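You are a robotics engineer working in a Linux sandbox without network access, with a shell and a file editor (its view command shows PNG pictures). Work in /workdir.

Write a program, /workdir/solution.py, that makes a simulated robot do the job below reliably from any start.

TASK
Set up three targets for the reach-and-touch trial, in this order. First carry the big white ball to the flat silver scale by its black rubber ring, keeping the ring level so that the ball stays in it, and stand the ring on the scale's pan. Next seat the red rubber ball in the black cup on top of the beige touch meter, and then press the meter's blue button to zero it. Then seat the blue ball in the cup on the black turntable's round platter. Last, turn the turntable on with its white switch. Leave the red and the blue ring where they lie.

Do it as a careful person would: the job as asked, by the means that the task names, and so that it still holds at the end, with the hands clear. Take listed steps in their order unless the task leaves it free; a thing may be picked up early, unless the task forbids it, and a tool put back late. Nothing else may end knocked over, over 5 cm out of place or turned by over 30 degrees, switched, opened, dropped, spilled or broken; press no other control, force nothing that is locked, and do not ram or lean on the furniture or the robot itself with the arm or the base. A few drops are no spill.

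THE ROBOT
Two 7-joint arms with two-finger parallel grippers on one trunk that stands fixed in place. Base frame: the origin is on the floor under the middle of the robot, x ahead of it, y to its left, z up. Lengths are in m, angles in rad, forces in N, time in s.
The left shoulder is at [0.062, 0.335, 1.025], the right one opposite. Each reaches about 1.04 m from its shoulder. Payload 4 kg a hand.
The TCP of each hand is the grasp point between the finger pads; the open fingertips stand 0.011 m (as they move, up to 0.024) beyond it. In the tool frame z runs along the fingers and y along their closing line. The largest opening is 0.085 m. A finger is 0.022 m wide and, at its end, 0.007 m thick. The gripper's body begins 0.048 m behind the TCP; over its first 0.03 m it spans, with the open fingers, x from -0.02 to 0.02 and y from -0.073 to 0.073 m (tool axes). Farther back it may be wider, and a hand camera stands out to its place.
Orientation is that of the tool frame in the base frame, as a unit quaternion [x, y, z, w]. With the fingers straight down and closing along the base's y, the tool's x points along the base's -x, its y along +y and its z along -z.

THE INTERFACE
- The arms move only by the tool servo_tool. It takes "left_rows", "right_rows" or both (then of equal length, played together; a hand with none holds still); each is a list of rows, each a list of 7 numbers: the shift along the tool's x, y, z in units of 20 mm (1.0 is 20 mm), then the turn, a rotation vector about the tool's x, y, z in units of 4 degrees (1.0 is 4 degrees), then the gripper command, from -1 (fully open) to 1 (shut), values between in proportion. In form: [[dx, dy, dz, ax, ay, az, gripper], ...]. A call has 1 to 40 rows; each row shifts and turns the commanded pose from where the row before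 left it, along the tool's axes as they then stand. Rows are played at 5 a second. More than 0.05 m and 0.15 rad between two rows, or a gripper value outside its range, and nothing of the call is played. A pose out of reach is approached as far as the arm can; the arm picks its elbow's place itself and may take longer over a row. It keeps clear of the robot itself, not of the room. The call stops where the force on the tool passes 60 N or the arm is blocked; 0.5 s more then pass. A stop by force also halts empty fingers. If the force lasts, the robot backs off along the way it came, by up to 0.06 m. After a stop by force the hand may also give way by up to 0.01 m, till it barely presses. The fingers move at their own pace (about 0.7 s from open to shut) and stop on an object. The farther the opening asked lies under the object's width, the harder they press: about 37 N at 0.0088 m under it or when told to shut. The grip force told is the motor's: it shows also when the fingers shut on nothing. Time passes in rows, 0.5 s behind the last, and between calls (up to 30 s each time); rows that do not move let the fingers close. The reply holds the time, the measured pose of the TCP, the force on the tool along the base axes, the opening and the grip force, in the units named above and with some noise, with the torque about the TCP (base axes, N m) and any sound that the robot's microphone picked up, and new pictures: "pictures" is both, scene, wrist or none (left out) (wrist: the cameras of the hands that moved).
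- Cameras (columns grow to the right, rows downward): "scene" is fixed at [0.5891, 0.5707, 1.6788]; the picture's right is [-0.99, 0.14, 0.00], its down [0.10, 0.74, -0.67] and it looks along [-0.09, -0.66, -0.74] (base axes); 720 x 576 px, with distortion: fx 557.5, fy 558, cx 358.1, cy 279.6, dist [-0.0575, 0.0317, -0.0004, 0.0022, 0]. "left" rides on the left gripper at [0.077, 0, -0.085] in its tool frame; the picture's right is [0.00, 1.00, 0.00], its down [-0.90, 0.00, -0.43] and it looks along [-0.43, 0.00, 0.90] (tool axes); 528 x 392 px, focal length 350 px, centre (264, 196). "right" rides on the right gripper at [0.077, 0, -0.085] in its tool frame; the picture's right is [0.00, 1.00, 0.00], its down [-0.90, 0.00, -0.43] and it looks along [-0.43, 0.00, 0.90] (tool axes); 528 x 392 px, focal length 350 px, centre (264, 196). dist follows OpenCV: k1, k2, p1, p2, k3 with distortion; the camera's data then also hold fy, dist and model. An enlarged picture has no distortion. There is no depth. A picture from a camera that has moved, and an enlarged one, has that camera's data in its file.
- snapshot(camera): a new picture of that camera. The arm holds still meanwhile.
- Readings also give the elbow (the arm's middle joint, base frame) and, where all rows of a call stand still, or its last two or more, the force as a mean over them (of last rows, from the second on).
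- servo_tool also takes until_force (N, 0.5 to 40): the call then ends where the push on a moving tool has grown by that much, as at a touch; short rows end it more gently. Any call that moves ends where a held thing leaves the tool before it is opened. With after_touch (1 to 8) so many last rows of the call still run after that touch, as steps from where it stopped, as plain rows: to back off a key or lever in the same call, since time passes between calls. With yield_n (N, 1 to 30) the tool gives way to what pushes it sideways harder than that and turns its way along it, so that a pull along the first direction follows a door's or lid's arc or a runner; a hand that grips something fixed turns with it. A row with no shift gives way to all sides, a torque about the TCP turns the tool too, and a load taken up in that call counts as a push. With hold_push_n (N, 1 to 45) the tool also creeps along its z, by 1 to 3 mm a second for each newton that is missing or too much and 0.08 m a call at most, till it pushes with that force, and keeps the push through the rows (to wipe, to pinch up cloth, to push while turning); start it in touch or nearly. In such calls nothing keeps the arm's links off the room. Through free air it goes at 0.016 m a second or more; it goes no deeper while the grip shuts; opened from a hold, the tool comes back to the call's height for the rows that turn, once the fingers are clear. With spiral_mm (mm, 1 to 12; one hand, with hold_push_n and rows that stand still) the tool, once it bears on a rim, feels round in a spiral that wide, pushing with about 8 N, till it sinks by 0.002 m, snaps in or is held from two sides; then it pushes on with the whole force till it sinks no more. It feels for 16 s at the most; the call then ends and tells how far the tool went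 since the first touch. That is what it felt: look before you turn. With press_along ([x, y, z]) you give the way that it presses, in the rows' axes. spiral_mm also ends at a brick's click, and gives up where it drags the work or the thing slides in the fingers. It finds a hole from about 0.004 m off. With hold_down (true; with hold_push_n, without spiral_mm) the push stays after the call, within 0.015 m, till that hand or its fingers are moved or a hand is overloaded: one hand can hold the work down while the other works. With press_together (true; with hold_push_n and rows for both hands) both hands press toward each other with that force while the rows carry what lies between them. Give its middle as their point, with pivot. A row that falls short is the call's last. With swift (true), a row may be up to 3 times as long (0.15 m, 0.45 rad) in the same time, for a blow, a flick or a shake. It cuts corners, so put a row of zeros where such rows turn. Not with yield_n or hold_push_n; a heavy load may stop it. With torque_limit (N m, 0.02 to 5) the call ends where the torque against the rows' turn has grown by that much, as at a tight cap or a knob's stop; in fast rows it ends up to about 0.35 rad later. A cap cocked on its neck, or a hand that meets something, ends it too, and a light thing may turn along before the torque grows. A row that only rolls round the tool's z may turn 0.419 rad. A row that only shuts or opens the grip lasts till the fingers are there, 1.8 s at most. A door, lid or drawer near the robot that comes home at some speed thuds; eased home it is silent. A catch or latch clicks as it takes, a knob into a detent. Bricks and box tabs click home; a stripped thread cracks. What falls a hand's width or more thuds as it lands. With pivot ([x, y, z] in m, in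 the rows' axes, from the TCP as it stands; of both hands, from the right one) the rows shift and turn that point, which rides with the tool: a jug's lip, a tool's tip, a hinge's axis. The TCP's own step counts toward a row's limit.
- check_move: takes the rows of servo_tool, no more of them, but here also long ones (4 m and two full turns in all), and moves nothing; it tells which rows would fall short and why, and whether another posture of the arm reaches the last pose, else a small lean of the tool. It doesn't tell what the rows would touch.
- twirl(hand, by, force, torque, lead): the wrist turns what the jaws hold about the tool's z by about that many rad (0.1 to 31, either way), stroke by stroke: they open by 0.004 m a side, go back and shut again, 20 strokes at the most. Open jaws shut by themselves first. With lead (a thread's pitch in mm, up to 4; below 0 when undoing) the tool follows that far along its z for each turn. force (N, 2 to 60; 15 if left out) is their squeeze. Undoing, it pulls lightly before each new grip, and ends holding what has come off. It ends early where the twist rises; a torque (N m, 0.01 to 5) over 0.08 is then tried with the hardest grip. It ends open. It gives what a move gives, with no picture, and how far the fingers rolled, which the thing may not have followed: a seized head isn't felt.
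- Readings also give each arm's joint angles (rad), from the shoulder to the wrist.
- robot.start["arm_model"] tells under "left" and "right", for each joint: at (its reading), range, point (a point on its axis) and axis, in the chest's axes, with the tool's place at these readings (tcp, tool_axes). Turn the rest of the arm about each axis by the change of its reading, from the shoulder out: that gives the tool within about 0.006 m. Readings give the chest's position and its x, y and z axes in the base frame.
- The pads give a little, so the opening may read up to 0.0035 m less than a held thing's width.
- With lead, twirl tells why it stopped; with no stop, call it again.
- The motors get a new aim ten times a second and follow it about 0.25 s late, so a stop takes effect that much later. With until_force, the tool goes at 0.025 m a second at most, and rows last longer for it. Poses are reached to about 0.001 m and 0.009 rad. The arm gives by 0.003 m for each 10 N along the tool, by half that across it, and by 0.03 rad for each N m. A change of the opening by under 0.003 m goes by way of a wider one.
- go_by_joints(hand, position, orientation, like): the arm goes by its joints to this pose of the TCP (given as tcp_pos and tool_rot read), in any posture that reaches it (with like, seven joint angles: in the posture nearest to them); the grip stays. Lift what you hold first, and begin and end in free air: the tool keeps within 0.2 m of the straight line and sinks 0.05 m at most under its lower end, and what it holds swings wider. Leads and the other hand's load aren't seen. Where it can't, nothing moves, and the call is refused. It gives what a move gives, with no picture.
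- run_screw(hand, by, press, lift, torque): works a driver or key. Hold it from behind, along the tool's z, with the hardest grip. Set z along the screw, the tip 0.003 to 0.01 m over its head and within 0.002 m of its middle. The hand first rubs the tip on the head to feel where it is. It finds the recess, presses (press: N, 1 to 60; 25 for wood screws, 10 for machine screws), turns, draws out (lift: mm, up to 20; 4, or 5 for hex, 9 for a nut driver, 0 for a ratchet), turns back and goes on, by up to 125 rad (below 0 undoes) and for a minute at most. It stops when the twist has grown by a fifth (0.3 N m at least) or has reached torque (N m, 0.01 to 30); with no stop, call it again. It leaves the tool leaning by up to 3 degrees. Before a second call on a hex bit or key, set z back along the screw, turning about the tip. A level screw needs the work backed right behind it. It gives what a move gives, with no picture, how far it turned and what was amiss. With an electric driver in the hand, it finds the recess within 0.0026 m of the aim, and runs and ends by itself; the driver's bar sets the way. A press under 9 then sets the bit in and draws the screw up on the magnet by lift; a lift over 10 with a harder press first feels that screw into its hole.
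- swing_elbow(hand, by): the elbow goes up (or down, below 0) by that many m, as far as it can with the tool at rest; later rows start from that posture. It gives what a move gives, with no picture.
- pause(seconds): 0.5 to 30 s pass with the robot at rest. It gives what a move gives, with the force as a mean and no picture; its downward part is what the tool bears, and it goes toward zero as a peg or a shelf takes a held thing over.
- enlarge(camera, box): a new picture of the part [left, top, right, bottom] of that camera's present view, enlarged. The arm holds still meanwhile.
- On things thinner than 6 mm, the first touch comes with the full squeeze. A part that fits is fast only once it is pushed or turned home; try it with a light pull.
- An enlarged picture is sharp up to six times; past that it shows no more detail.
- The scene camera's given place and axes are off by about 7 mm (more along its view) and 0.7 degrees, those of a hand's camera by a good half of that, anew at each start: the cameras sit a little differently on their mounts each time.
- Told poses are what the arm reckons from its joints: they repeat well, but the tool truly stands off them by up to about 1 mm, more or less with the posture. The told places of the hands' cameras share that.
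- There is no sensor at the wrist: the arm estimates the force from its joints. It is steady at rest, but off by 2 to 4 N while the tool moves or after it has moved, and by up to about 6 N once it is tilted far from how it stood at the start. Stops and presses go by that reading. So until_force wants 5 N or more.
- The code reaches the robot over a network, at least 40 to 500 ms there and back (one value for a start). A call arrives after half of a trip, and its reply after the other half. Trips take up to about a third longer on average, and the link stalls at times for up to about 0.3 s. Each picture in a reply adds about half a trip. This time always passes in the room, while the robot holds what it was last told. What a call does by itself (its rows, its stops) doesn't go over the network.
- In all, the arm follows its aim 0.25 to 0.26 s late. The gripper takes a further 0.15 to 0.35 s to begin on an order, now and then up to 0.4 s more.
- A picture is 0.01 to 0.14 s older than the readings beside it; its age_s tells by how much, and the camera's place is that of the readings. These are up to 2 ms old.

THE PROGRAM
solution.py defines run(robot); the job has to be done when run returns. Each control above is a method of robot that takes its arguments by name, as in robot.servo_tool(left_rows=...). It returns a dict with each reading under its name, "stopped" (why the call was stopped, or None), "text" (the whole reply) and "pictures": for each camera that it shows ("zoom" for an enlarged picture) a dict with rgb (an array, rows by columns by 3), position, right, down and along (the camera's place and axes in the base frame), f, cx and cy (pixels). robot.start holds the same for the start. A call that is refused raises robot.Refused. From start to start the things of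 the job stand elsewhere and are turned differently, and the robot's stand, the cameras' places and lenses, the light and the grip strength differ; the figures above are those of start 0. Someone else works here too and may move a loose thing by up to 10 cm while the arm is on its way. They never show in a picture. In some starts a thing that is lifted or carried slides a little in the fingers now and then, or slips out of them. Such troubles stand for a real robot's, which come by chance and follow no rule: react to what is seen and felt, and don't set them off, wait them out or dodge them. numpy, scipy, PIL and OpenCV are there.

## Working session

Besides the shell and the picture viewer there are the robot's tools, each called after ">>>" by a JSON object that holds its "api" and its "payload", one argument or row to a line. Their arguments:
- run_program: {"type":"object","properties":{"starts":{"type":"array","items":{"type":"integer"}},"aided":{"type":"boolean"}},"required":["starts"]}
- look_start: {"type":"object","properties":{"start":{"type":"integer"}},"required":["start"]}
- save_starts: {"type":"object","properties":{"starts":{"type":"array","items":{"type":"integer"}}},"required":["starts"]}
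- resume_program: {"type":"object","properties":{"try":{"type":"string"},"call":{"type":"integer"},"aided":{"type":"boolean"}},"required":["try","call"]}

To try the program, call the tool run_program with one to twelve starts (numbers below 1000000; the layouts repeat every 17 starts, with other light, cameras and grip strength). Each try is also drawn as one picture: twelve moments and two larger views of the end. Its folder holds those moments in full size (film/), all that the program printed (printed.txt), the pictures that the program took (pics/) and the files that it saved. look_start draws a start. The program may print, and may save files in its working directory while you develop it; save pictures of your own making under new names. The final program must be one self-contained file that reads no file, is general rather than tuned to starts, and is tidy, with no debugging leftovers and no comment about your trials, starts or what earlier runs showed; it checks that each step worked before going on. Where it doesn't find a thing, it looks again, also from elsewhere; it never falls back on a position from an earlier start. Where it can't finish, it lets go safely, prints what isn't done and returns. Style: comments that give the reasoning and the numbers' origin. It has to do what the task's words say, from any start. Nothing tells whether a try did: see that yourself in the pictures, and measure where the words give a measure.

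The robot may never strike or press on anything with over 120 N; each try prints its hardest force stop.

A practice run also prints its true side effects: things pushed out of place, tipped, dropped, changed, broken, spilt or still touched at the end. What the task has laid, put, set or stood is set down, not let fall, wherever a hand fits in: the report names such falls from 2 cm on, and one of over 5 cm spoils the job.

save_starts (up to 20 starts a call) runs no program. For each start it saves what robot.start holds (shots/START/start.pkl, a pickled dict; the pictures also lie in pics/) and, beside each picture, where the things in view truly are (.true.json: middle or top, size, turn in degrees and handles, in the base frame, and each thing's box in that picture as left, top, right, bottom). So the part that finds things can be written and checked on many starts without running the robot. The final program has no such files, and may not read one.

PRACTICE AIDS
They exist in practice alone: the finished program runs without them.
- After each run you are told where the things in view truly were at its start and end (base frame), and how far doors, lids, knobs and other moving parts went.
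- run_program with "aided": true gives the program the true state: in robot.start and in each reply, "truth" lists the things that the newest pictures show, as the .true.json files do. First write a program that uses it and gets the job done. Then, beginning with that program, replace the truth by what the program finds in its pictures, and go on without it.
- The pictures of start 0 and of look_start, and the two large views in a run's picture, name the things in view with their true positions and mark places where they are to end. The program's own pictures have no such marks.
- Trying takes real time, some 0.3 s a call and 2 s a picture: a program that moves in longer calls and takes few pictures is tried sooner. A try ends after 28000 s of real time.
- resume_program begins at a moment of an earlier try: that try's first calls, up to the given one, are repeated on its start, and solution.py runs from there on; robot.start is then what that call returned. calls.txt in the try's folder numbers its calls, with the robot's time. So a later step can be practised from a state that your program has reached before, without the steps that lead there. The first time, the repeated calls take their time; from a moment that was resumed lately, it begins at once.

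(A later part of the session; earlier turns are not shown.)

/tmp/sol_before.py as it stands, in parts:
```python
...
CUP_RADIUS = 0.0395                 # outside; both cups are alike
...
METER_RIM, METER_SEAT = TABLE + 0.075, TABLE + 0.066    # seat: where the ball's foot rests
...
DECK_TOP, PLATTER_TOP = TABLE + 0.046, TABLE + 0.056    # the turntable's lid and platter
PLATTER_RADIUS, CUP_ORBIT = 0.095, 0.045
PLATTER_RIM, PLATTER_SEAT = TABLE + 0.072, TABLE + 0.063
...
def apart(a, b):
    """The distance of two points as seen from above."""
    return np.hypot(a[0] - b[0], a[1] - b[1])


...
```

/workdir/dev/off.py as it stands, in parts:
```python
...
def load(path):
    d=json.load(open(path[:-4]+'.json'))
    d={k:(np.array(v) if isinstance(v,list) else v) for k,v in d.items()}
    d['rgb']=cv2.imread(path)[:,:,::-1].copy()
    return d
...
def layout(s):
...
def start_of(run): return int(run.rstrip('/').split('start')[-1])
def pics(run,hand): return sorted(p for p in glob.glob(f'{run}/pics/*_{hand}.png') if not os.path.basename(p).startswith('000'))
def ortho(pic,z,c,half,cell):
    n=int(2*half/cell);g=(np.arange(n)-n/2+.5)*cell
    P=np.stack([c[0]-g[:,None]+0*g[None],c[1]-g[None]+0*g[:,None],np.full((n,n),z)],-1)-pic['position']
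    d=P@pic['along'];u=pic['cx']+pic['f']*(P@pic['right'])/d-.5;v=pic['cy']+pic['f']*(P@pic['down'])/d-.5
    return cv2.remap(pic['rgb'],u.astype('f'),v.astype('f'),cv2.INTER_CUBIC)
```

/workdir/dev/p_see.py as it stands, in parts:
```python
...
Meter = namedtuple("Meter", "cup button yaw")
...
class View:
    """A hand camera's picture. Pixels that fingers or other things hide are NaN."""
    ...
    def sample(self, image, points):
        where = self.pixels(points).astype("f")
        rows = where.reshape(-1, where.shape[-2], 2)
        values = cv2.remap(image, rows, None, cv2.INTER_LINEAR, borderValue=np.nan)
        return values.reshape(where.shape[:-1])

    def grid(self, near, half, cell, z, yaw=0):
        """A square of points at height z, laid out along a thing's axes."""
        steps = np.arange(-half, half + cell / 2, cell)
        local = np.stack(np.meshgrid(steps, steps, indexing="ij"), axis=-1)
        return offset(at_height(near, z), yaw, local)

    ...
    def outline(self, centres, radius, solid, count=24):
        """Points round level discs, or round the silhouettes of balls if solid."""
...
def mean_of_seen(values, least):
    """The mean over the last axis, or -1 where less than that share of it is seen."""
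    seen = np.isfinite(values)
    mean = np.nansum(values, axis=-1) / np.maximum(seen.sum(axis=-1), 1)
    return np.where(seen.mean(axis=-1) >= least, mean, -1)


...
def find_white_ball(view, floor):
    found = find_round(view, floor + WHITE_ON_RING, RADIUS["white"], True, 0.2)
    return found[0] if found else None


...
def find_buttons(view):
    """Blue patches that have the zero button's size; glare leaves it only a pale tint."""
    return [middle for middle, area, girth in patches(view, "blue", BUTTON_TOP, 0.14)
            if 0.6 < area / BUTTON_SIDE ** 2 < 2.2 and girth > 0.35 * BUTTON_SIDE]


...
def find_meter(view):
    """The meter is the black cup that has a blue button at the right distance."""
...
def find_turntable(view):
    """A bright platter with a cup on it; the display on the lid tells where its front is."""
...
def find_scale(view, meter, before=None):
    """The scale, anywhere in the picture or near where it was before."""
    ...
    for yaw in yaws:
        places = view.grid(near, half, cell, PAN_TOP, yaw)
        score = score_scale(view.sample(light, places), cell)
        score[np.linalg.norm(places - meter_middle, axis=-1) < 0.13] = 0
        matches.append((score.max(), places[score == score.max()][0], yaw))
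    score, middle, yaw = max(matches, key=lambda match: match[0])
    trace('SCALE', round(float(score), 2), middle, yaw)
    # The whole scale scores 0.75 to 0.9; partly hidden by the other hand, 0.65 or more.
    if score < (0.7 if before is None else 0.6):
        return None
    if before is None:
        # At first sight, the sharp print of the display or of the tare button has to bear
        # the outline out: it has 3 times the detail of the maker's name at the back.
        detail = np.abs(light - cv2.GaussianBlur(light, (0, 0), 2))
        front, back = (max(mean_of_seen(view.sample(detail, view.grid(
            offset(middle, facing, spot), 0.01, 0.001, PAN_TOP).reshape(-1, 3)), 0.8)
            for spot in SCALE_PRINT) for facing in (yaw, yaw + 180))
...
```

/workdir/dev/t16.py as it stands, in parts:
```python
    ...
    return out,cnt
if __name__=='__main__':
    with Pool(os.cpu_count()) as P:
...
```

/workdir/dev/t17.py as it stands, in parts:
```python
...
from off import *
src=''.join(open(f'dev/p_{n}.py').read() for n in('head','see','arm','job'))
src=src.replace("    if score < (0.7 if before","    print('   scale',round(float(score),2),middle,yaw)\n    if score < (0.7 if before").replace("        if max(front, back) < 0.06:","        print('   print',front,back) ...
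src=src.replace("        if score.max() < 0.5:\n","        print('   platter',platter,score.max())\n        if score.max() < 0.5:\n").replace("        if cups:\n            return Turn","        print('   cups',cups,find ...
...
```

```bash
cd /workdir && sed 's/ q\[.*//' runs/022_start200/log.txt | cut -c1-150 | sed -n '/^RINGS/,$p' | head -70; ls runs/022_start200/pics | grep png | tail -12 | tr '\n' ' '; echo; for r in 015_start101 018_start123 019_start123; do echo == $r;  sed 's/ q\[.*//' runs/$r/log.txt | cut -c1-150 | grep -B3 -A5 "^PICK white" | head -40; done
```

```text
RINGS [ 0.7061 -0.1664  0.9016] [array([ 0.6671, -0.2507,  0.857 ])]
ROOM 0.0 [ 0.6956 -0.1691  0.9349] 14.645734769645609 1
  34 servo r t159.1 p[0.5311, -0.2205, 1.0895] w0.0853 g0.0 F[-0.8, 0.1, -0.5]
  35 go_by r t161.7 p[0.6747, -0.1745, 1.0898] w0.0853 g0.1 F[-0.9, 0.3, 0.1]
  36 snapshot right
  37 servo r t163.5 p[0.6747, -0.1755, 1.0012] w0.0853 g0.2 F[-0.7, 1.2, 1.5]
  38 snapshot right
  39 servo r t167.3 p[0.6957, -0.1688, 0.9339] w0.0853 g0.0 F[-1.6, -0.2, 1.4]
  40 servo r t169.1 p[0.6966, -0.1682, 0.9372] w0.0827 g18.3 F[-0.9, 0.6, 4.9]
PICK white [ 0.7064 -0.1663  0.9   ] [-0.0022  0.0006  0.0385] 0.0827 18.3
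  41 servo r t170.8 p[0.6967, -0.1681, 0.9372] w0.0853 g0.1 F[-0.9, 1.1, 0.3]
  42 servo r t171.7 p[0.6962, -0.1687, 0.9326] w0.0861 g0.0 F[-1.2, 1.2, 6.4]
  43 servo r t172.5 p[0.6966, -0.1686, 0.9324] w0.0861 g0.3 F[-1.4, 0.7, 8.2]
  44 servo r t173.3 p[0.6968, -0.1689, 0.9323] w0.0861 g0.8 F[-1.0, 0.3, 8.1]
  45 servo r t174.7 p[0.6973, -0.1689, 0.9324] w0.0861 g31.9 F[-1.3, 0.8, 7.4]
PICK white [ 0.7064 -0.1663  0.9   ] [-0.001  -0.0002  0.0337] 0.0861 31.9
CARRY z 0.9633993351026081
  46 servo r t176.1 p[0.6962, -0.17, 0.9438] w0.0752 g0.1 F[-1.2, 0.5, 0.5]
     > stopped in row 4 (right hand): the held thing left the tool; the commanded pose is now the measured one
      truth white ball [ 0.708 -0.166  0.9  ] -> [ 0.711 -0.166  0.9  ]
Trying to stand the white ball's ring on the scale: the right hand was stopped: stopped in row 4 (right hand): the held thing left the tool; the comma
  47 servo r t177.2 p[0.6965, -0.1702, 0.9438] w0.0853 g0.0 F[-1.5, 1.0, -0.2]
  48 servo r t178.8 p[0.6828, -0.1742, 0.9864] w0.0853 g0.0 F[-0.2, 0.1, 0.0]
  49 servo r t180.4 p[0.6832, -0.1736, 1.0906] w0.0853 g0.0 F[-0.7, 0.9, 0.2]
  50 go_by r t182.1 p[0.664, -0.1783, 1.0903] w0.0853 g0.1 F[-0.3, 2.4, 0.7]
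  51 servo r t182.9 p[0.665, -0.1784, 1.0698] w0.0853 g0.0 F[-1.3, 0.4, 0.8]
  52 snapshot right
  53 servo r t184.3 p[0.6641, -0.1783, 1.09] w0.0853 g0.1 F[-1.1, 0.3, -0.6]
  54 go_by r t185.9 p[0.6155, -0.2885, 1.0906] w0.0853 g0.0 F[-0.8, 1.1, -0.6]
  55 servo r t186.9 p[0.6151, -0.2884, 1.0595] w0.0853 g0.2 F[-1.7, 1.5, 0.9]
  56 snapshot right
RINGS [ 0.7116 -0.1667  0.9013] [array([ 0.6621, -0.2611,  0.857 ])]
ROOM 0.0 [ 0.7011 -0.1694  0.9346] 14.500556641443234 1
  57 servo r t190.0 p[0.6146, -0.2891, 1.0902] w0.0853 g0.0 F[-0.5, 0.0, -0.7]
  58 go_by r t192.1 p[0.6803, -0.1746, 1.0903] w0.0853 g0.0 F[-1.2, 0.0, 0.1]
  59 snapshot right
  60 servo r t194.0 p[0.6801, -0.1751, 1.0009] w0.0853 g0.1 F[-0.8, 0.4, -0.3]
  61 snapshot right
  62 servo r t197.9 p[0.7014, -0.1688, 0.9337] w0.0853 g0.4 F[0.0, -1.0, 1.6]
  63 servo r t199.9 p[0.7011, -0.1692, 0.9371] w0.0823 g16.8 F[0.0, 0.6, 3.5]
PICK white [ 0.7119 -0.1668  0.9   ] [-0.0011  0.0006  0.0387] 0.0823 16.8
  64 servo r t201.9 p[0.7011, -0.169, 0.9396] w0.0853 g0.0 F[-0.6, 0.3, -0.3]
  65 servo r t202.9 p[0.7026, -0.1683, 0.932] w0.0861 g0.8 F[-1.3, 0.0, 8.7]
  66 servo r t203.7 p[0.7025, -0.1693, 0.9319] w0.0861 g0.6 F[-1.3, 0.1, 10.6]
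  67 servo r t204.9 p[0.7021, -0.1694, 0.932] w0.0861 g32.0 F[-1.4, 1.3, 9.8]
PICK white [ 0.7119 -0.1668  0.9   ] [-0.0001  0.0001  0.0336] 0.0861 32.0
CARRY z 0.9629617892349374
  68 servo r t206.4 p[0.701, -0.1711, 0.9437] w0.0756 g0.4 F[-0.5, -0.1, 0.7]
     > stopped in row 4 (right hand): the held thing left the tool; the commanded pose is now the measured one
Trying to stand the white ball's ring on the scale: the right hand was stopped: stopped in row 4 (right hand): the held thing left the tool; the comma
  69 servo r t207.4 p[0.7008, -0.1711, 0.9433] w0.0853 g0.0 F[-0.3, 0.3, 0.2]
  70 servo r t209.0 p[0.6881, -0.1744, 0.9871] w0.0853 g0.1 F[-0.6, -1.9, -0.3]
  71 servo r t210.5 p[0.6873, -0.1747, 1.0894] w0.0853 g0.0 F[0.0, 0.2, 0.4]
Not done: stand the white ball's ring on the scale; seat the red ball on the meter; zero the meter; seat the blue ball on the turntable; switch the tu
070_right.png 074_left.png 076_left.png 083_right.png 088_right.png 092_right.png 096_right.png 098_right.png 114_right.png 118_right.png 122_right.png 124_right.png 
== 015_start101
  44 snapshot right
  45 servo r t142.9 p[0.8484, -0.1655, 0.9312] w0.0853 g0.1 F[0.5, -0.3, 0.7]
  46 servo r t144.6 p[0.8481, -0.1652, 0.9324] w0.084 g16.3 F[1.1, 0.0, 0.6]
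PICK white [ 0.8646 -0.1622  0.9   ] [-0.0006  0.0006  0.0365] 0.084 16.3
CARRY z 0.9638508072561341
  47 servo r t146.0 p[0.8478, -0.1653, 0.9634] w0.084 g16.4 F[0.3, -0.1, 0.3]
      truth white ball [ 0.865 -0.162  0.9  ] -> [ 0.865 -0.162  0.931]
  48 servo r t148.5 p[0.6942, -0.278, 0.9641] w0.084 g16.4 F[0.9, -0.7, 1.1]
      truth white ball [ 0.865 -0.162  0.931] -> [ 0.706 -0.278  0.929]
--
  99 snapshot right
  100 servo r t233.9 p[0.8217, -0.1686, 0.932] w0.0853 g0.1 F[0.2, 0.1, 1.1]
  101 servo r t235.1 p[0.822, -0.1684, 0.932] w0.0843 g19.4 F[1.6, 0.5, 0.4]
PICK white [ 0.8365 -0.1608  0.9   ] [-0.0004 -0.0001  0.036 ] 0.0843 19.4
CARRY z 0.9633438785578338
  102 servo r t236.5 p[0.8216, -0.1685, 0.9632] w0.0843 g19.1 F[1.8, -0.1, 0.0]
      truth white ball [ 0.838 -0.161  0.9  ] -> [ 0.838 -0.161  0.931]
  103 servo r t239.2 p[0.6853, -0.2907, 0.9632] w0.0843 g17.0 F[1.4, 0.1, 0.3]
      truth white ball [ 0.838 -0.161  0.931] -> [ 0.698 -0.29   0.929]
== 018_start123
  37 snapshot right
  38 servo r t162.0 p[0.717, -0.2912, 0.9481] w0.0852 g1.5 F[0.3, -1.4, 2.2]
  39 servo r t163.2 p[0.717, -0.292, 0.9491] w0.0823 g16.5 F[-0.9, -2.2, 2.5]
PICK white [ 0.728 -0.291  0.914] [-0.0004 -0.0004  0.0368] 0.0823 16.5
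CARRY z 0.9641109030229383
  40 servo r t164.4 p[0.7168, -0.2896, 0.9593] w0.0772 g0.0 F[0.9, 1.1, -0.5]
     > stopped in row 2 (right hand): the held thing left the tool; the commanded pose is now the measured one
Trying to stand the white ball's ring on the scale: the right hand was stopped: stopped in row 2 (right hand): the held thing left the tool; the comma
  41 servo r t165.8 p[0.7168, -0.2897, 0.9593] w0.0852 g0.1 F[0.9, 1.3, -0.2]
--
  54 snapshot right
  55 servo r t184.5 p[0.7179, -0.2888, 0.9478] w0.0852 g0.5 F[0.2, -2.0, 1.8]
  56 servo r t185.7 p[0.7185, -0.2882, 0.9498] w0.0816 g14.4 F[0.7, -2.1, 3.9]
PICK white [ 0.7293 -0.2877  0.914 ] [-0.0007  0.0002  0.0374] 0.0816 14.4
CARRY z 0.9647712596243765
  57 servo r t187.0 p[0.7185, -0.289, 0.9613] w0.0772 g0.1 F[1.1, 0.6, -0.8]
     > stopped in row 2 (right hand): the held thing left the tool; the commanded pose is now the measured one
      truth white ball [ 0.731 -0.288  0.913] -> [ 0.733 -0.286  0.914]
Trying to stand the white ball's ring on the scale: the right hand was stopped: stopped in row 2 (right hand): the held thing left the tool; the comma
--
  72 servo r t209.1 p[0.7201, -0.2855, 0.9489] w0.0852 g0.7 F[0.2, 0.1, 3.1]
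  73 servo r t209.8 p[0.72, -0.2859, 0.9476] w0.0852 g0.4 F[-0.3, -0.4, 2.8]
  74 servo r t211.0 p[0.72, -0.2863, 0.9482] w0.0823 g19.2 F[-0.6, -1.0, 3.4]
PICK white [ 0.7309 -0.2852  0.914 ] [-0.0002 -0.0005  0.0359] 0.0823 19.2
CARRY z 0.9632084514698347
  75 servo r t212.3 p[0.7192, -0.2863, 0.9595] w0.0768 g0.1 F[0.5, -0.1, -1.8]
     > stopped in row 2 (right hand): the held thing left the tool; the commanded pose is now the measured one
      truth white ball [ 0.734 -0.285  0.912] -> [ 0.845 -0.193  0.9  ]
Trying to stand the white ball's ring on the scale: the right hand was stopped: stopped in row 2 (right hand): the held thing left the tool; the comma
--
  101 servo r t250.1 p[0.863, -0.192, 0.9286] w0.0852 g0.0 F[1.5, -0.4, 0.1]
  102 servo r t250.9 p[0.8639, -0.1934, 0.9273] w0.0852 g0.1 F[2.1, -0.6, -0.5]
  103 servo r t252.7 p[0.8638, -0.1934, 0.9275] w0.0848 g24.8 F[2.0, -0.7, -0.3]
PICK white [ 0.8846 -0.189   0.9   ] [-0.0004 -0.0008  0.0348] 0.0848 24.8
CARRY z 0.9621868485180537
  104 servo r t254.0 p[0.8637, -0.1935, 0.9455] w0.0775 g0.1 F[1.3, -0.5, -0.8]
     > stopped in row 4 (right hand): the held thing left the tool; the commanded pose is now the measured one
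      truth white ball [ 0.887 -0.189  0.9  ] -> [ 0.933 -0.18   0.9  ]
Trying to stand the white ball's ring on the scale: the right hand was stopped: stopped in row 4 (right hand): the held thing left the tool; the comma
--
== 019_start123
  38 servo r t160.9 p[0.7181, -0.2921, 0.9479] w0.0852 g1.1 F[-0.1, 0.4, 1.3]
  39 servo r t161.6 p[0.7176, -0.2912, 0.9476] w0.0852 g1.1 F[1.4, -0.8, 2.1]
  40 servo r t162.8 p[0.7176, -0.2913, 0.9478] w0.0835 g25.1 F[-0.2, -2.8, 2.5]
PICK white [ 0.7282 -0.2906  0.914 ] [-0.0003 -0.0004  0.0354] 0.0835 25.1
  41 servo r t164.9 p[0.7172, -0.2911, 0.9485] w0.0852 g0.0 F[0.6, 0.5, -1.1]
  42 servo r t165.7 p[0.7185, -0.2928, 0.9457] w0.0856 g0.1 F[0.5, -0.4, 3.0]
  43 servo r t166.5 p[0.7182, -0.292, 0.9452] w0.0852 g0.1 F[1.2, -1.6, 4.3]
  44 servo r t167.6 p[0.7184, -0.292, 0.9459] w0.0852 g29.1 F[-0.5, -1.0, 3.9]
PICK white [ 0.7282 -0.2906  0.914 ] [-0.0005 -0.0007  0.0334] 0.0852 29.1
CARRY z 0.9628965066746173
  45 servo r t168.6 p[0.7175, -0.2895, 0.9599] w0.0852 g28.8 F[0.0, 0.1, -1.7]
      truth white ball [ 0.73  -0.291  0.912] -> [ 0.729 -0.288  0.926]
  46 servo r t169.4 p[0.7187, -0.2919, 0.9633] w0.0852 g28.7 F[-0.3, 0.9, -1.5]
      truth white ball [ 0.729 -0.288  0.926] -> [ 0.73  -0.291  0.93 ]
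```

```bash
cd /workdir && cat > dev/t18.py <<'E'
# margins of the survey finders on all saved survey pictures
import sys,time,warnings,pickle;sys.path.insert(0,'dev')
from off import *
from multiprocessing import Pool
trace=lambda*a:0
exec(''.join(open(f'dev/p_{n}.py').read() for n in('head','see','arm','job')))
def survey_views(run):
    for h in('left','right'):
        P=pics(run,h)
        if not P: continue
        bal=np.median(load(P[0])['rgb'][:238].reshape(-1,3),axis=0).astype('f')+4
        seen=set()
        for p in P:
            pic=load(p)
            key=tuple(pic['position'].round(2))
            if abs(pic['position'][2]-1.33)<0.01 and pic['along'][2]<-0.99 and key not in seen:
                seen.add(key); yield p,View(pic,bal,np.zeros(6))
def rscore(view,z,radius,solid,contrast,near,least=0.6):
    places=view.grid(near,0.025,radius/9,z);light=view.light
    i=view.sample(light,view.outline(places,0.87*radius,solid));o=view.sample(light,view.outline(places,1.13*radius,solid))
    return round(float(mean_of_seen(np.clip((i-o)/contrast,-1,1),least).max()),2)
def one(run):
    L=layout(start_of(run));out=[]
    for p,v in survey_views(run):
        pl=rscore(v,PLATTER_TOP,PLATTER_RADIUS,False,0.2,L['platter'])
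        tc=rscore(v,PLATTER_RIM,CUP_RADIUS,False,-0.2,L['cup'])
        mc=rscore(v,METER_RIM,CUP_RADIUS,False,-0.2,L['seat'])
        wb=rscore(v,0.902,0.05,True,0.2,L['white'])
        s=f"{p[5:].replace('/pics','')[:-4]:26}"
        n=0
        if pl>0: s+=f" | platter {pl} cup {tc} {'T' if find_turntable(v) else '--'}";n+=1
        if mc>0: s+=f" | mcup {mc} btn {sum(apart(b,L['button'])<0.025 for b in find_buttons(v))} {'M' if find_meter(v) else '--'}";n+=1
        if wb>0: s+=f" | white {wb} {'W' if find_white_ball(v,0.85) is not None else '--'}";n+=1
        if n: out.append(s)
    return out
if __name__=='__main__':
    runs=sum((sorted(glob.glob(f'runs/{n}_*')) for n in sys.argv[1:]),[])
    with Pool(2) as P:
        for o in P.imap(one,runs): print('\n'.join(o),flush=True)
E
time python dev/t18.py 010 016 020
```

```text
010_start101/003_left      | platter 0.92 cup 1.0 T | mcup 1.0 btn 0 --
010_start101/006_right     | mcup 1.0 btn 1 M | white 1.0 W
010_start102/003_left      | platter 1.0 cup 1.0 T | mcup 0.99 btn 1 M
010_start102/006_right     | mcup 1.0 btn 1 M | white 1.0 W
010_start103/003_left      | platter 1.0 cup 1.0 T | mcup 1.0 btn 1 M
010_start103/006_right     | mcup 1.0 btn 1 M | white 1.0 W
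010_start104/003_left      | platter 1.0 cup 1.0 T | mcup 1.0 btn 0 --
010_start104/006_right     | mcup 1.0 btn 1 M | white 1.0 W
010_start105/003_left      | platter 0.88 cup 1.0 T | mcup 1.0 btn 0 --
010_start105/023_left      | platter 0.83 cup 1.0 --
010_start105/006_right     | mcup 1.0 btn 0 -- | white 1.0 W
010_start105/008_right     | white 1.0 W
010_start105/015_right     | white 1.0 W
010_start105/020_right     | white 1.0 W
010_start105/025_right     | platter 0.97 cup 1.0 T | mcup 1.0 btn 1 M | white 1.0 W
010_start106/003_left      | platter 1.0 cup 1.0 T | mcup 1.0 btn 1 M
010_start106/006_right     | mcup 1.0 btn 1 M | white 1.0 W
010_start107/003_left      | platter 0.9 cup 1.0 T | mcup 1.0 btn 0 --
010_start107/022_left      | platter 0.97 cup 1.0 --
010_start107/006_right     | mcup 1.0 btn 0 -- | white 1.0 W
010_start107/008_right     | white 1.0 W
010_start107/015_right     | white 1.0 W
010_start107/020_right     | white 1.0 W
010_start107/025_right     | platter 1.0 cup 0.99 T | mcup 1.0 btn 1 M | white 1.0 W
010_start108/003_left      | platter 0.91 cup 1.0 T | mcup 1.0 btn 1 M
010_start108/006_right     | mcup 1.0 btn 1 M | white 1.0 W
010_start109/003_left      | platter 0.89 cup 1.0 T | mcup 1.0 btn 1 M
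010_start109/006_right     | mcup 1.0 btn 1 M | white 1.0 W
010_start110/003_left      | platter 0.84 cup 1.0 T | mcup 0.99 btn 1 M
010_start110/006_right     | mcup 1.0 btn 1 M | white 1.0 W
010_start111/003_left      | platter 1.0 cup 1.0 T | mcup 1.0 btn 0 --
010_start111/022_left      | platter 0.9 cup 1.0 --
010_start111/006_right     | mcup 1.0 btn 0 -- | white 1.0 W
010_start111/008_right     | white 1.0 W
010_start111/014_right     | white 1.0 W
010_start111/019_right     | white 1.0 W
010_start111/024_right     | platter 1.0 cup 1.0 T | mcup 1.0 btn 1 M | white 1.0 W
010_start112/003_left      | platter 1.0 cup 1.0 T | mcup 1.0 btn 1 M
010_start112/006_right     | mcup 1.0 btn 1 M | white 1.0 W
016_start113/003_left      | platter 1.0 cup 1.0 T | mcup 1.0 btn 0 --
016_start113/006_right     | mcup 1.0 btn 1 M | white 1.0 W
016_start114/003_left      | platter 0.94 cup 1.0 T | mcup 1.0 btn 1 M
016_start114/006_right     | mcup 1.0 btn 1 M | white 1.0 W
016_start115/003_left      | platter 0.99 cup 1.0 T | mcup 1.0 btn 0 --
016_start115/006_right     | mcup 1.0 btn 1 M | white 1.0 W
016_start116/003_left      | platter 0.9 cup 1.0 T | mcup 1.0 btn 0 --
016_start116/022_left      | platter 0.78 cup 1.0 --
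016_start116/006_right     | mcup 1.0 btn 0 -- | white 1.0 W
016_start116/015_right     | white 1.0 W
016_start116/020_right     | white 1.0 W
016_start116/025_right     | platter 0.07 cup 0.99 -- | mcup 1.0 btn 1 M | white 1.0 W
016_start117/003_left      | platter 0.92 cup 1.0 T | mcup 1.0 btn 0 --
016_start117/006_right     | mcup 1.0 btn 1 M | white 1.0 W
016_start118/003_left      | platter 1.0 cup 1.0 T | mcup 1.0 btn 0 --
016_start118/006_right     | mcup 1.0 btn 1 M | white 1.0 W
016_start119/003_left      | platter 0.9 cup 1.0 T | mcup 0.99 btn 1 M
016_start119/006_right     | mcup 1.0 btn 1 M | white 1.0 W
016_start120/003_left      | platter 0.93 cup 1.0 T | mcup 1.0 btn 0 --
016_start120/006_right     | mcup 1.0 btn 1 M | white 1.0 W
016_start121/003_left      | platter 1.0 cup 1.0 T | mcup 0.98 btn 0 --
016_start121/006_right     | mcup 1.0 btn 1 M | white 1.0 W
016_start122/003_left      | platter 0.95 cup 1.0 T | mcup 1.0 btn 0 --
016_start122/022_left      | platter 0.9 cup 1.0 --
016_start122/006_right     | mcup 1.0 btn 0 -- | white 1.0 W
016_start122/014_right     | white 1.0 W
016_start122/019_right     | white 1.0 W
016_start122/024_right     | platter 0.16 cup 1.0 -- | mcup 1.0 btn 1 M | white 1.0 W
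016_start123/003_left      | platter 1.0 cup 1.0 T | mcup 1.0 btn 1 M
016_start123/006_right     | mcup 1.0 btn 1 M | white 1.0 W
016_start124/003_left      | platter 0.92 cup 1.0 T | mcup 1.0 btn 0 --
016_start124/022_left      | platter 0.71 cup 0.99 --
016_start124/006_right     | mcup 1.0 btn 0 -- | white 1.0 W
016_start124/015_right     | white 1.0 W
016_start124/020_right     | white 1.0 --
016_start124/025_right     | platter 0.36 cup 1.0 -- | mcup 1.0 btn 1 M | white 1.0 W
020_start200/003_left      | platter 0.92 cup 1.0 T | mcup 1.0 btn 0 --
020_start200/006_right     | mcup 1.0 btn 1 M | white 1.0 W
020_start201/003_left      | platter 0.91 cup 1.0 T | mcup 0.99 btn 0 --
020_start201/022_left      | platter 0.82 cup 1.0 --
020_start201/006_right     | mcup 1.0 btn 0 -- | white 1.0 W
020_start201/015_right     | white 1.0 W
020_start201/020_right     | white 0.91 W
020_start201/025_right     | mcup 1.0 btn 1 M | white 1.0 W
020_start202/003_left      | platter 1.0 cup 1.0 T | mcup 1.0 btn 0 --
020_start202/006_right     | mcup 1.0 btn 1 M | white 1.0 W
020_start203/003_left      | platter 1.0 cup 1.0 T | mcup 1.0 btn 0 --
020_start203/006_right     | mcup 1.0 btn 1 M | white 1.0 W
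020_start204/003_left      | platter 1.0 cup 1.0 T | mcup 1.0 btn 1 M
020_start204/006_right     | mcup 1.0 btn 1 M | white 1.0 W
020_start205/003_left      | platter 0.98 cup 1.0 T | mcup 1.0 btn 0 --
020_start205/006_right     | mcup 1.0 btn 1 M | white 1.0 W
020_start206/003_left      | platter 1.0 cup 1.0 T | mcup 1.0 btn 0 --
020_start206/006_right     | mcup 1.0 btn 1 M | white 1.0 W
020_start207/003_left      | platter 0.93 cup 1.0 T | mcup 1.0 btn 0 --
020_start207/022_left      | platter 0.84 cup 1.0 --
020_start207/006_right     | mcup 1.0 btn 0 -- | white 1.0 W
020_start207/015_right     | white 1.0 W
020_start207/020_right     | white 1.0 W
020_start207/025_right     | platter 0.03 cup 1.0 -- | mcup 1.0 btn 1 M | white 1.0 W
020_start208/003_left      | platter 1.0 cup 1.0 T | mcup 1.0 btn 1 M
020_start208/025_left      | platter 1.0 cup 0.99 --
020_start208/006_right     | mcup 1.0 btn 1 M | white 1.0 W
020_start208/022_right     | white 1.0 W
020_start208/028_right     | platter 0.99 cup 1.0 T | mcup 1.0 btn 1 M
020_start209/003_left      | platter 0.96 cup 1.0 T | mcup 1.0 btn 0 --
020_start209/022_left      | platter 0.75 cup 1.0 --
020_start209/006_right     | mcup 1.0 btn 0 -- | white 1.0 W
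020_start209/014_right     | white 1.0 W
020_start209/020_right     | white 1.0 W
020_start209/025_right     | platter 0.31 cup 1.0 -- | mcup 1.0 btn 1 M | white 1.0 W
020_start210/003_left      | platter 0.89 cup 1.0 -- | mcup 1.0 btn 1 M
020_start210/023_left      | platter 0.9 cup 1.0 --
020_start210/006_right     | mcup 1.0 btn 1 M | white 1.0 W
020_start210/021_right     | white 1.0 W
020_start211/003_left      | platter 0.95 cup 1.0 T | mcup 1.0 btn 1 M
020_start211/006_right     | mcup 1.0 btn 1 M | white 1.0 W
real	0m16.731s
user	0m28.643s
sys	0m2.791s
```

```bash
cd /workdir && cat > dev/t19.py <<'E'
# scale: true and false best candidates in all saved survey pictures
import sys,time,warnings,pickle;sys.path.insert(0,'dev')
from off import *
from multiprocessing import Pool
import t18
DBG={}
trace=lambda*a:0
src=''.join(open(f'dev/p_{n}.py').read() for n in('head','see','arm','job'))
src=src.replace("    if score < (0.7 if before is None else 0.6):","    DBG.update(score=score,middle=middle,yaw=yaw,f=0,b=0)\n    if score<0.6:").replace("        if max(front, back) <","        DBG.update(f=front,b=back)\n        if max(front, back) <")
exec(src)
def one(run):
    L=layout(start_of(run));out=[]
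    for p,v in t18.survey_views(run):
        find_scale(v,Meter(L['seat'],L['button'],0))
        ok=apart(DBG['middle'],L['pan']-[.018,0,0])<0.02 and abs(DBG['yaw'])<8
        if DBG['score']>=0.6: out.append((bool(ok),round(float(DBG['score']),2),round(float(DBG['f']),3),round(float(DBG['b']),3),p[5:].replace('/pics','')[:-4],DBG['middle'][:2].round(2).tolist(),int(DBG['yaw'])))
    return out
if __name__=='__main__':
    runs=sum((sorted(glob.glob(f'runs/{n}_*')) for n in sys.argv[1:]),[])
    with Pool(2) as P: R=sum(P.map(one,runs),[])
    pickle.dump(R,open('/tmp/t19.pkl','wb'))
    for r in sorted(R): print(*(r[:5] if r[0] else r))
E
time python dev/t19.py 010 016 020
```

```text
False 0.6 -1.0 0.006 010_start102/003_left [0.64, 0.41] 0
False 0.6 -1.0 0.094 010_start111/022_left [0.63, 0.67] 0
False 0.6 0.01 -1.0 010_start107/017_left [0.73, 0.5] -90
False 0.6 0.033 -1.0 020_start210/023_left [1.01, 0.68] -4
False 0.61 -1.0 0.008 020_start207/017_left [0.44, 0.2] 2
False 0.61 0.005 -1.0 020_start209/017_left [0.73, 0.5] -90
False 0.61 0.006 0.013 016_start123/003_left [0.62, 0.4] -90
False 0.61 0.007 -1.0 016_start124/017_left [0.73, 0.5] -90
False 0.61 0.01 -1.0 016_start122/017_left [0.73, 0.5] -90
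False 0.61 0.015 -1.0 016_start116/017_left [0.73, 0.5] -88
False 0.61 0.048 0.007 016_start117/003_left [0.92, 0.3] -90
False 0.61 0.06 0.007 010_start105/003_left [0.92, 0.34] -90
False 0.62 -1.0 0.009 010_start105/018_left [0.43, 0.19] 2
False 0.62 -1.0 0.066 020_start208/025_left [0.66, 0.63] 0
False 0.62 0.011 -1.0 010_start111/017_left [0.73, 0.5] -88
False 0.62 0.052 0.006 020_start201/003_left [0.92, 0.33] -90
False 0.64 -1.0 0.015 016_start124/003_left [0.42, 0.09] -8
False 0.64 0.003 -1.0 010_start111/003_left [0.45, 0.03] -90
True 0.63 -1.0 -1.0 010_start104/006_right
True 0.63 -1.0 -1.0 020_start206/006_right
True 0.63 0.169 0.002 020_start210/003_left
True 0.64 -1.0 -1.0 016_start121/006_right
True 0.64 -1.0 0.008 010_start110/003_left
True 0.64 -1.0 0.018 020_start202/006_right
True 0.64 -1.0 0.033 010_start107/025_right
True 0.64 0.112 0.001 010_start108/003_left
True 0.64 0.153 0.003 016_start114/003_left
True 0.65 -1.0 -1.0 010_start101/006_right
True 0.65 -1.0 0.008 020_start203/006_right
True 0.65 -1.0 0.01 016_start118/006_right
True 0.65 -1.0 0.02 016_start113/003_left
True 0.65 -1.0 0.021 016_start117/006_right
True 0.65 -1.0 0.021 016_start120/003_left
True 0.65 -1.0 0.021 020_start209/003_left
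True 0.68 -1.0 0.014 010_start111/024_right
True 0.68 -1.0 0.015 010_start107/003_left
True 0.68 -1.0 0.015 020_start205/003_left
True 0.68 -1.0 0.016 010_start103/003_left
True 0.69 0.192 0.013 020_start209/025_right
True 0.7 -1.0 0.018 010_start109/006_right
True 0.7 -1.0 0.019 020_start211/006_right
True 0.71 -1.0 0.019 010_start106/006_right
True 0.71 -1.0 0.021 020_start208/006_right
True 0.71 -1.0 0.023 010_start105/025_right
True 0.71 -1.0 0.027 016_start123/006_right
True 0.72 0.081 0.016 016_start124/025_right
True 0.72 0.123 0.023 016_start119/006_right
True 0.73 -1.0 0.033 020_start208/016_right
True 0.73 0.101 0.024 020_start204/006_right
True 0.73 0.129 0.032 010_start102/006_right
True 0.73 0.14 0.024 010_start112/006_right
True 0.73 0.235 0.021 020_start207/025_right
True 0.74 0.13 0.017 016_start122/024_right
True 0.75 0.198 0.018 010_start105/008_right
True 0.78 0.137 0.025 020_start201/025_right
True 0.79 -1.0 0.013 016_start116/012_left
True 0.79 0.233 0.036 016_start116/025_right
True 0.8 0.126 0.013 020_start201/012_left
True 0.83 0.115 0.017 016_start122/008_right
True 0.84 -1.0 0.004 010_start105/012_left
True 0.85 -1.0 0.004 016_start122/012_left
True 0.85 0.09 0.029 010_start111/008_right
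True 0.85 0.098 0.037 010_start107/008_right
True 0.86 -1.0 0.004 020_start208/028_right
True 0.86 -1.0 0.005 020_start207/012_left
True 0.86 0.097 0.012 020_start210/026_right
True 0.86 0.109 0.021 020_start209/008_right
True 0.86 0.124 0.011 010_start104/009_right
True 0.86 0.219 0.018 020_start207/008_right
True 0.87 0.085 0.025 016_start124/008_right
True 0.87 0.103 0.015 016_start115/009_right
True 0.87 0.104 0.034 010_start103/008_right
True 0.87 0.112 0.006 010_start110/008_right
True 0.87 0.122 0.006 020_start201/008_right
True 0.87 0.127 0.041 010_start107/012_left
True 0.87 0.134 0.009 020_start206/009_right
True 0.87 0.14 0.015 010_start112/008_right
True 0.87 0.151 0.023 020_start200/009_right
True 0.87 0.197 0.009 016_start121/009_right
True 0.88 -1.0 0.006 010_start111/012_left
True 0.88 0.078 0.01 010_start101/008_right
True 0.88 0.078 0.03 020_start209/012_left
True 0.88 0.099 0.018 016_start118/009_right
True 0.88 0.112 0.015 010_start102/008_right
True 0.88 0.119 0.015 016_start114/008_right
True 0.88 0.121 0.029 016_start124/012_left
True 0.88 0.122 0.018 020_start203/009_right
True 0.88 0.122 0.033 010_start106/008_right
True 0.88 0.127 0.039 020_start202/009_right
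True 0.88 0.13 0.035 016_start117/009_right
True 0.88 0.14 0.037 010_start109/008_right
True 0.88 0.194 0.009 016_start116/008_right
True 0.89 0.088 0.017 020_start210/009_right
True 0.89 0.094 0.037 020_start211/009_right
True 0.89 0.096 0.018 016_start113/008_right
True 0.89 0.106 0.012 020_start205/009_right
True 0.89 0.12 0.015 010_start108/008_right
True 0.9 0.053 0.026 020_start208/009_right
True 0.9 0.076 0.011 016_start120/009_right
True 0.9 0.08 0.029 016_start123/009_right
True 0.91 0.052 0.007 020_start210/013_left
real	3m15.885s
user	5m4.036s
sys	0m15.116s
```

```bash
cd /workdir && cat > dev/stats.py <<'E'
import re,glob,sys,numpy as np
num=r'-?\d+\.?\d*(?:e-?\d+)?'
for n in sys.argv[1:]:
  for f in sorted(glob.glob(f'runs/{n}_*/log.txt')):
    s=f.split('/')[1][4:]+' '
    for l in open(f):
        k=l.split(' ')[0]
        if k not in('SWITCH','BUTTON','CUP','ONPAN','SEATED','TURNS','CAL','RING'): continue
        v=np.array([float(x) for x in re.findall(num,l.replace('float64',''))])
        if k in('SWITCH','BUTTON'): s+=f" {k[:2]} {np.hypot(*(v[:2]-v[3:5]))*1e3:.0f}" if len(v)>=6 else f' {k} NONE'
        if k=='CUP': s+=f" cup {np.hypot(*(v[:2]-v[3:5]))*1e3:.0f} sl {np.hypot(*v[6:8])*1e3:.0f} su {v[9]:.2f}"
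        if k=='ONPAN': s+=f" pan su {v[0]:.2f} dz {v[3]*1e3:.0f} off {np.hypot(*v[4:6])*1e3:.0f}"
        if k=='SEATED': s+=f" seat {np.hypot(*v[:2])*1e3:.0f}"
        if k=='TURNS' and len(v)>=9: s+=f" orb {np.hypot(*(v[:2]-v[6:8]))*1e3:.0f},{np.hypot(*(v[3:5]-v[6:8]))*1e3:.0f} mv {np.hypot(*(v[:2]-v[3:5]))*1e3:.0f}"
        if k=='CAL' and v[-1]>8: s+=f" CAL {v[-1]}"
        if k=='RING': s+=f" ring {v[0]*1e3:.0f}/{v[4]*1e3:.1f}"
    print(s)
E
python dev/stats.py 014 016 021
```

```text
start101  ring 6/74.8 pan su 0.86 dz -4 off 1 cup 3 sl 3 su 0.82 seat 1 BU 3 cup 4 sl 7 su 0.75 seat 3 SW 2 orb 47,45 mv 59
start105  ring 6/75.2 pan su 0.96 dz 8 off 4 cup 6 sl 1 su 0.86 seat 0 BU 7 cup 6 sl 3 su 0.89 seat 3 SW 4 orb 46,47 mv 78
start110  ring 6/74.5 pan su 0.94 dz 6 off 6 cup 9 sl 0 su 0.89 seat 0 BU 5 cup 6 sl 2 su 0.81 seat 4 SW 8 orb 47,58 mv 76
start113  ring 6/74.8 pan su 0.96 dz 1 off 3 cup 2 sl 1 su 0.83 seat 1 BU 4 cup 5 sl 1 su 0.86 seat 1 SW 4 orb 49,49 mv 60
start114  ring 6/74.3 pan su 0.96 dz 1 off 4 cup 3 sl 1 su 0.86 seat 1 BU 2 cup 2 sl 2 su 0.85 seat 1 SW 2 orb 45,45 mv 61
start115  ring 6/74.4 pan su 0.94 dz -3 off 2 cup 5 sl 1 su 0.84 seat 1 BU 6 cup 6 sl 1 su 0.81 seat 1 SW 6 orb 45,41 mv 84
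start116  ring 6/75.2 pan su 0.94 dz -1 off 1 cup 4 sl 1 su 0.88 seat 0 BU 3 cup 9 sl 1 su 0.85 seat 1 SW 8 orb 51,38 mv 81
start117  ring 6/75.2 pan su 0.92 dz 8 off 6 cup 1 sl 1 su 0.88 seat 1 BU 1 cup 4 sl 3 su 0.86 seat 3 SW 2 orb 47,48 mv 75
start118  ring 6/73.6 pan su 0.94 dz -5 off 2 cup 6 sl 2 su 0.88 seat 1 BU 6 cup 6 sl 1 su 0.85 seat 3 SW 5 orb 49,45 mv 71
start119  ring 6/75.2 pan su 0.93 dz 4 off 4 cup 13 sl 1 su 0.84 seat 0 BU 2 cup 2 sl 1 su 0.87 seat 3 SW 2 orb 48,49 mv 69
start120  ring 6/75.6 pan su 0.97 dz -1 off 3 cup 3 sl 2 su 0.85 seat 1 BU 3 cup 4 sl 2 su 0.81 seat 2 SW 3 orb 50,47 mv 76
start121  ring 6/74.7 pan su 0.97 dz 5 off 6 cup 3 sl 1 su 0.82 seat 0 BU 2 cup 5 sl 0 su 0.86 seat 2 SW 7 orb 44,53 mv 75
start122  ring 6/74.9 pan su 0.97 dz -2 off 3 cup 9 sl 1 su 0.84 seat 0 BU 6 cup 4 sl 2 su 0.93 seat 1 SW 5 orb 47,42 mv 60
start123  ring 6/73.6 CAL 16.8 CAL 19.5 CAL 20.2 ring 6/71.2 ring 3/71.2 ring 0/71.6 ring -3/72.0 CAL 14.2 CAL 17.5 CAL 18.5 ring 6/72.0 ring 3/71.6 ring 0/71.6 ring -3/71.6 CAL 13.4 CAL 16.7 CAL 17.4 ring 6/71.6 ring 3/71.6 ring 0/71.6 ring -3/71.6
start124  ring 6/74.4 pan su 0.82 dz 11 off 6 cup 9 sl 0 su 0.77 seat 1 BU 6 cup 4 sl 3 su 0.76 seat 3 SW 4 orb 47,52 mv 82
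start101  ring 6/74.8 pan su 0.89 dz -3 off 2 cup 4 sl 10 su 0.88 seat 2 BU 3 cup 3 sl 1 su 0.72 seat 1 SW 1 orb 45,47 mv 59
start123  ring 6/74.8 pan su 0.90 dz -3 off 4 cup 3 sl 1 su 0.90 seat 0 BU 4 cup 8 sl 6 su 0.88 seat 4 SW 7 orb 51,45 mv 58
start200  ring 6/74.8 pan su 0.90 dz -1 off 2 cup 2 sl 1 su 0.86 seat 2 BU 3 cup 3 sl 5 su 0.83 seat 1 SW 4 orb 44,49 mv 64
```

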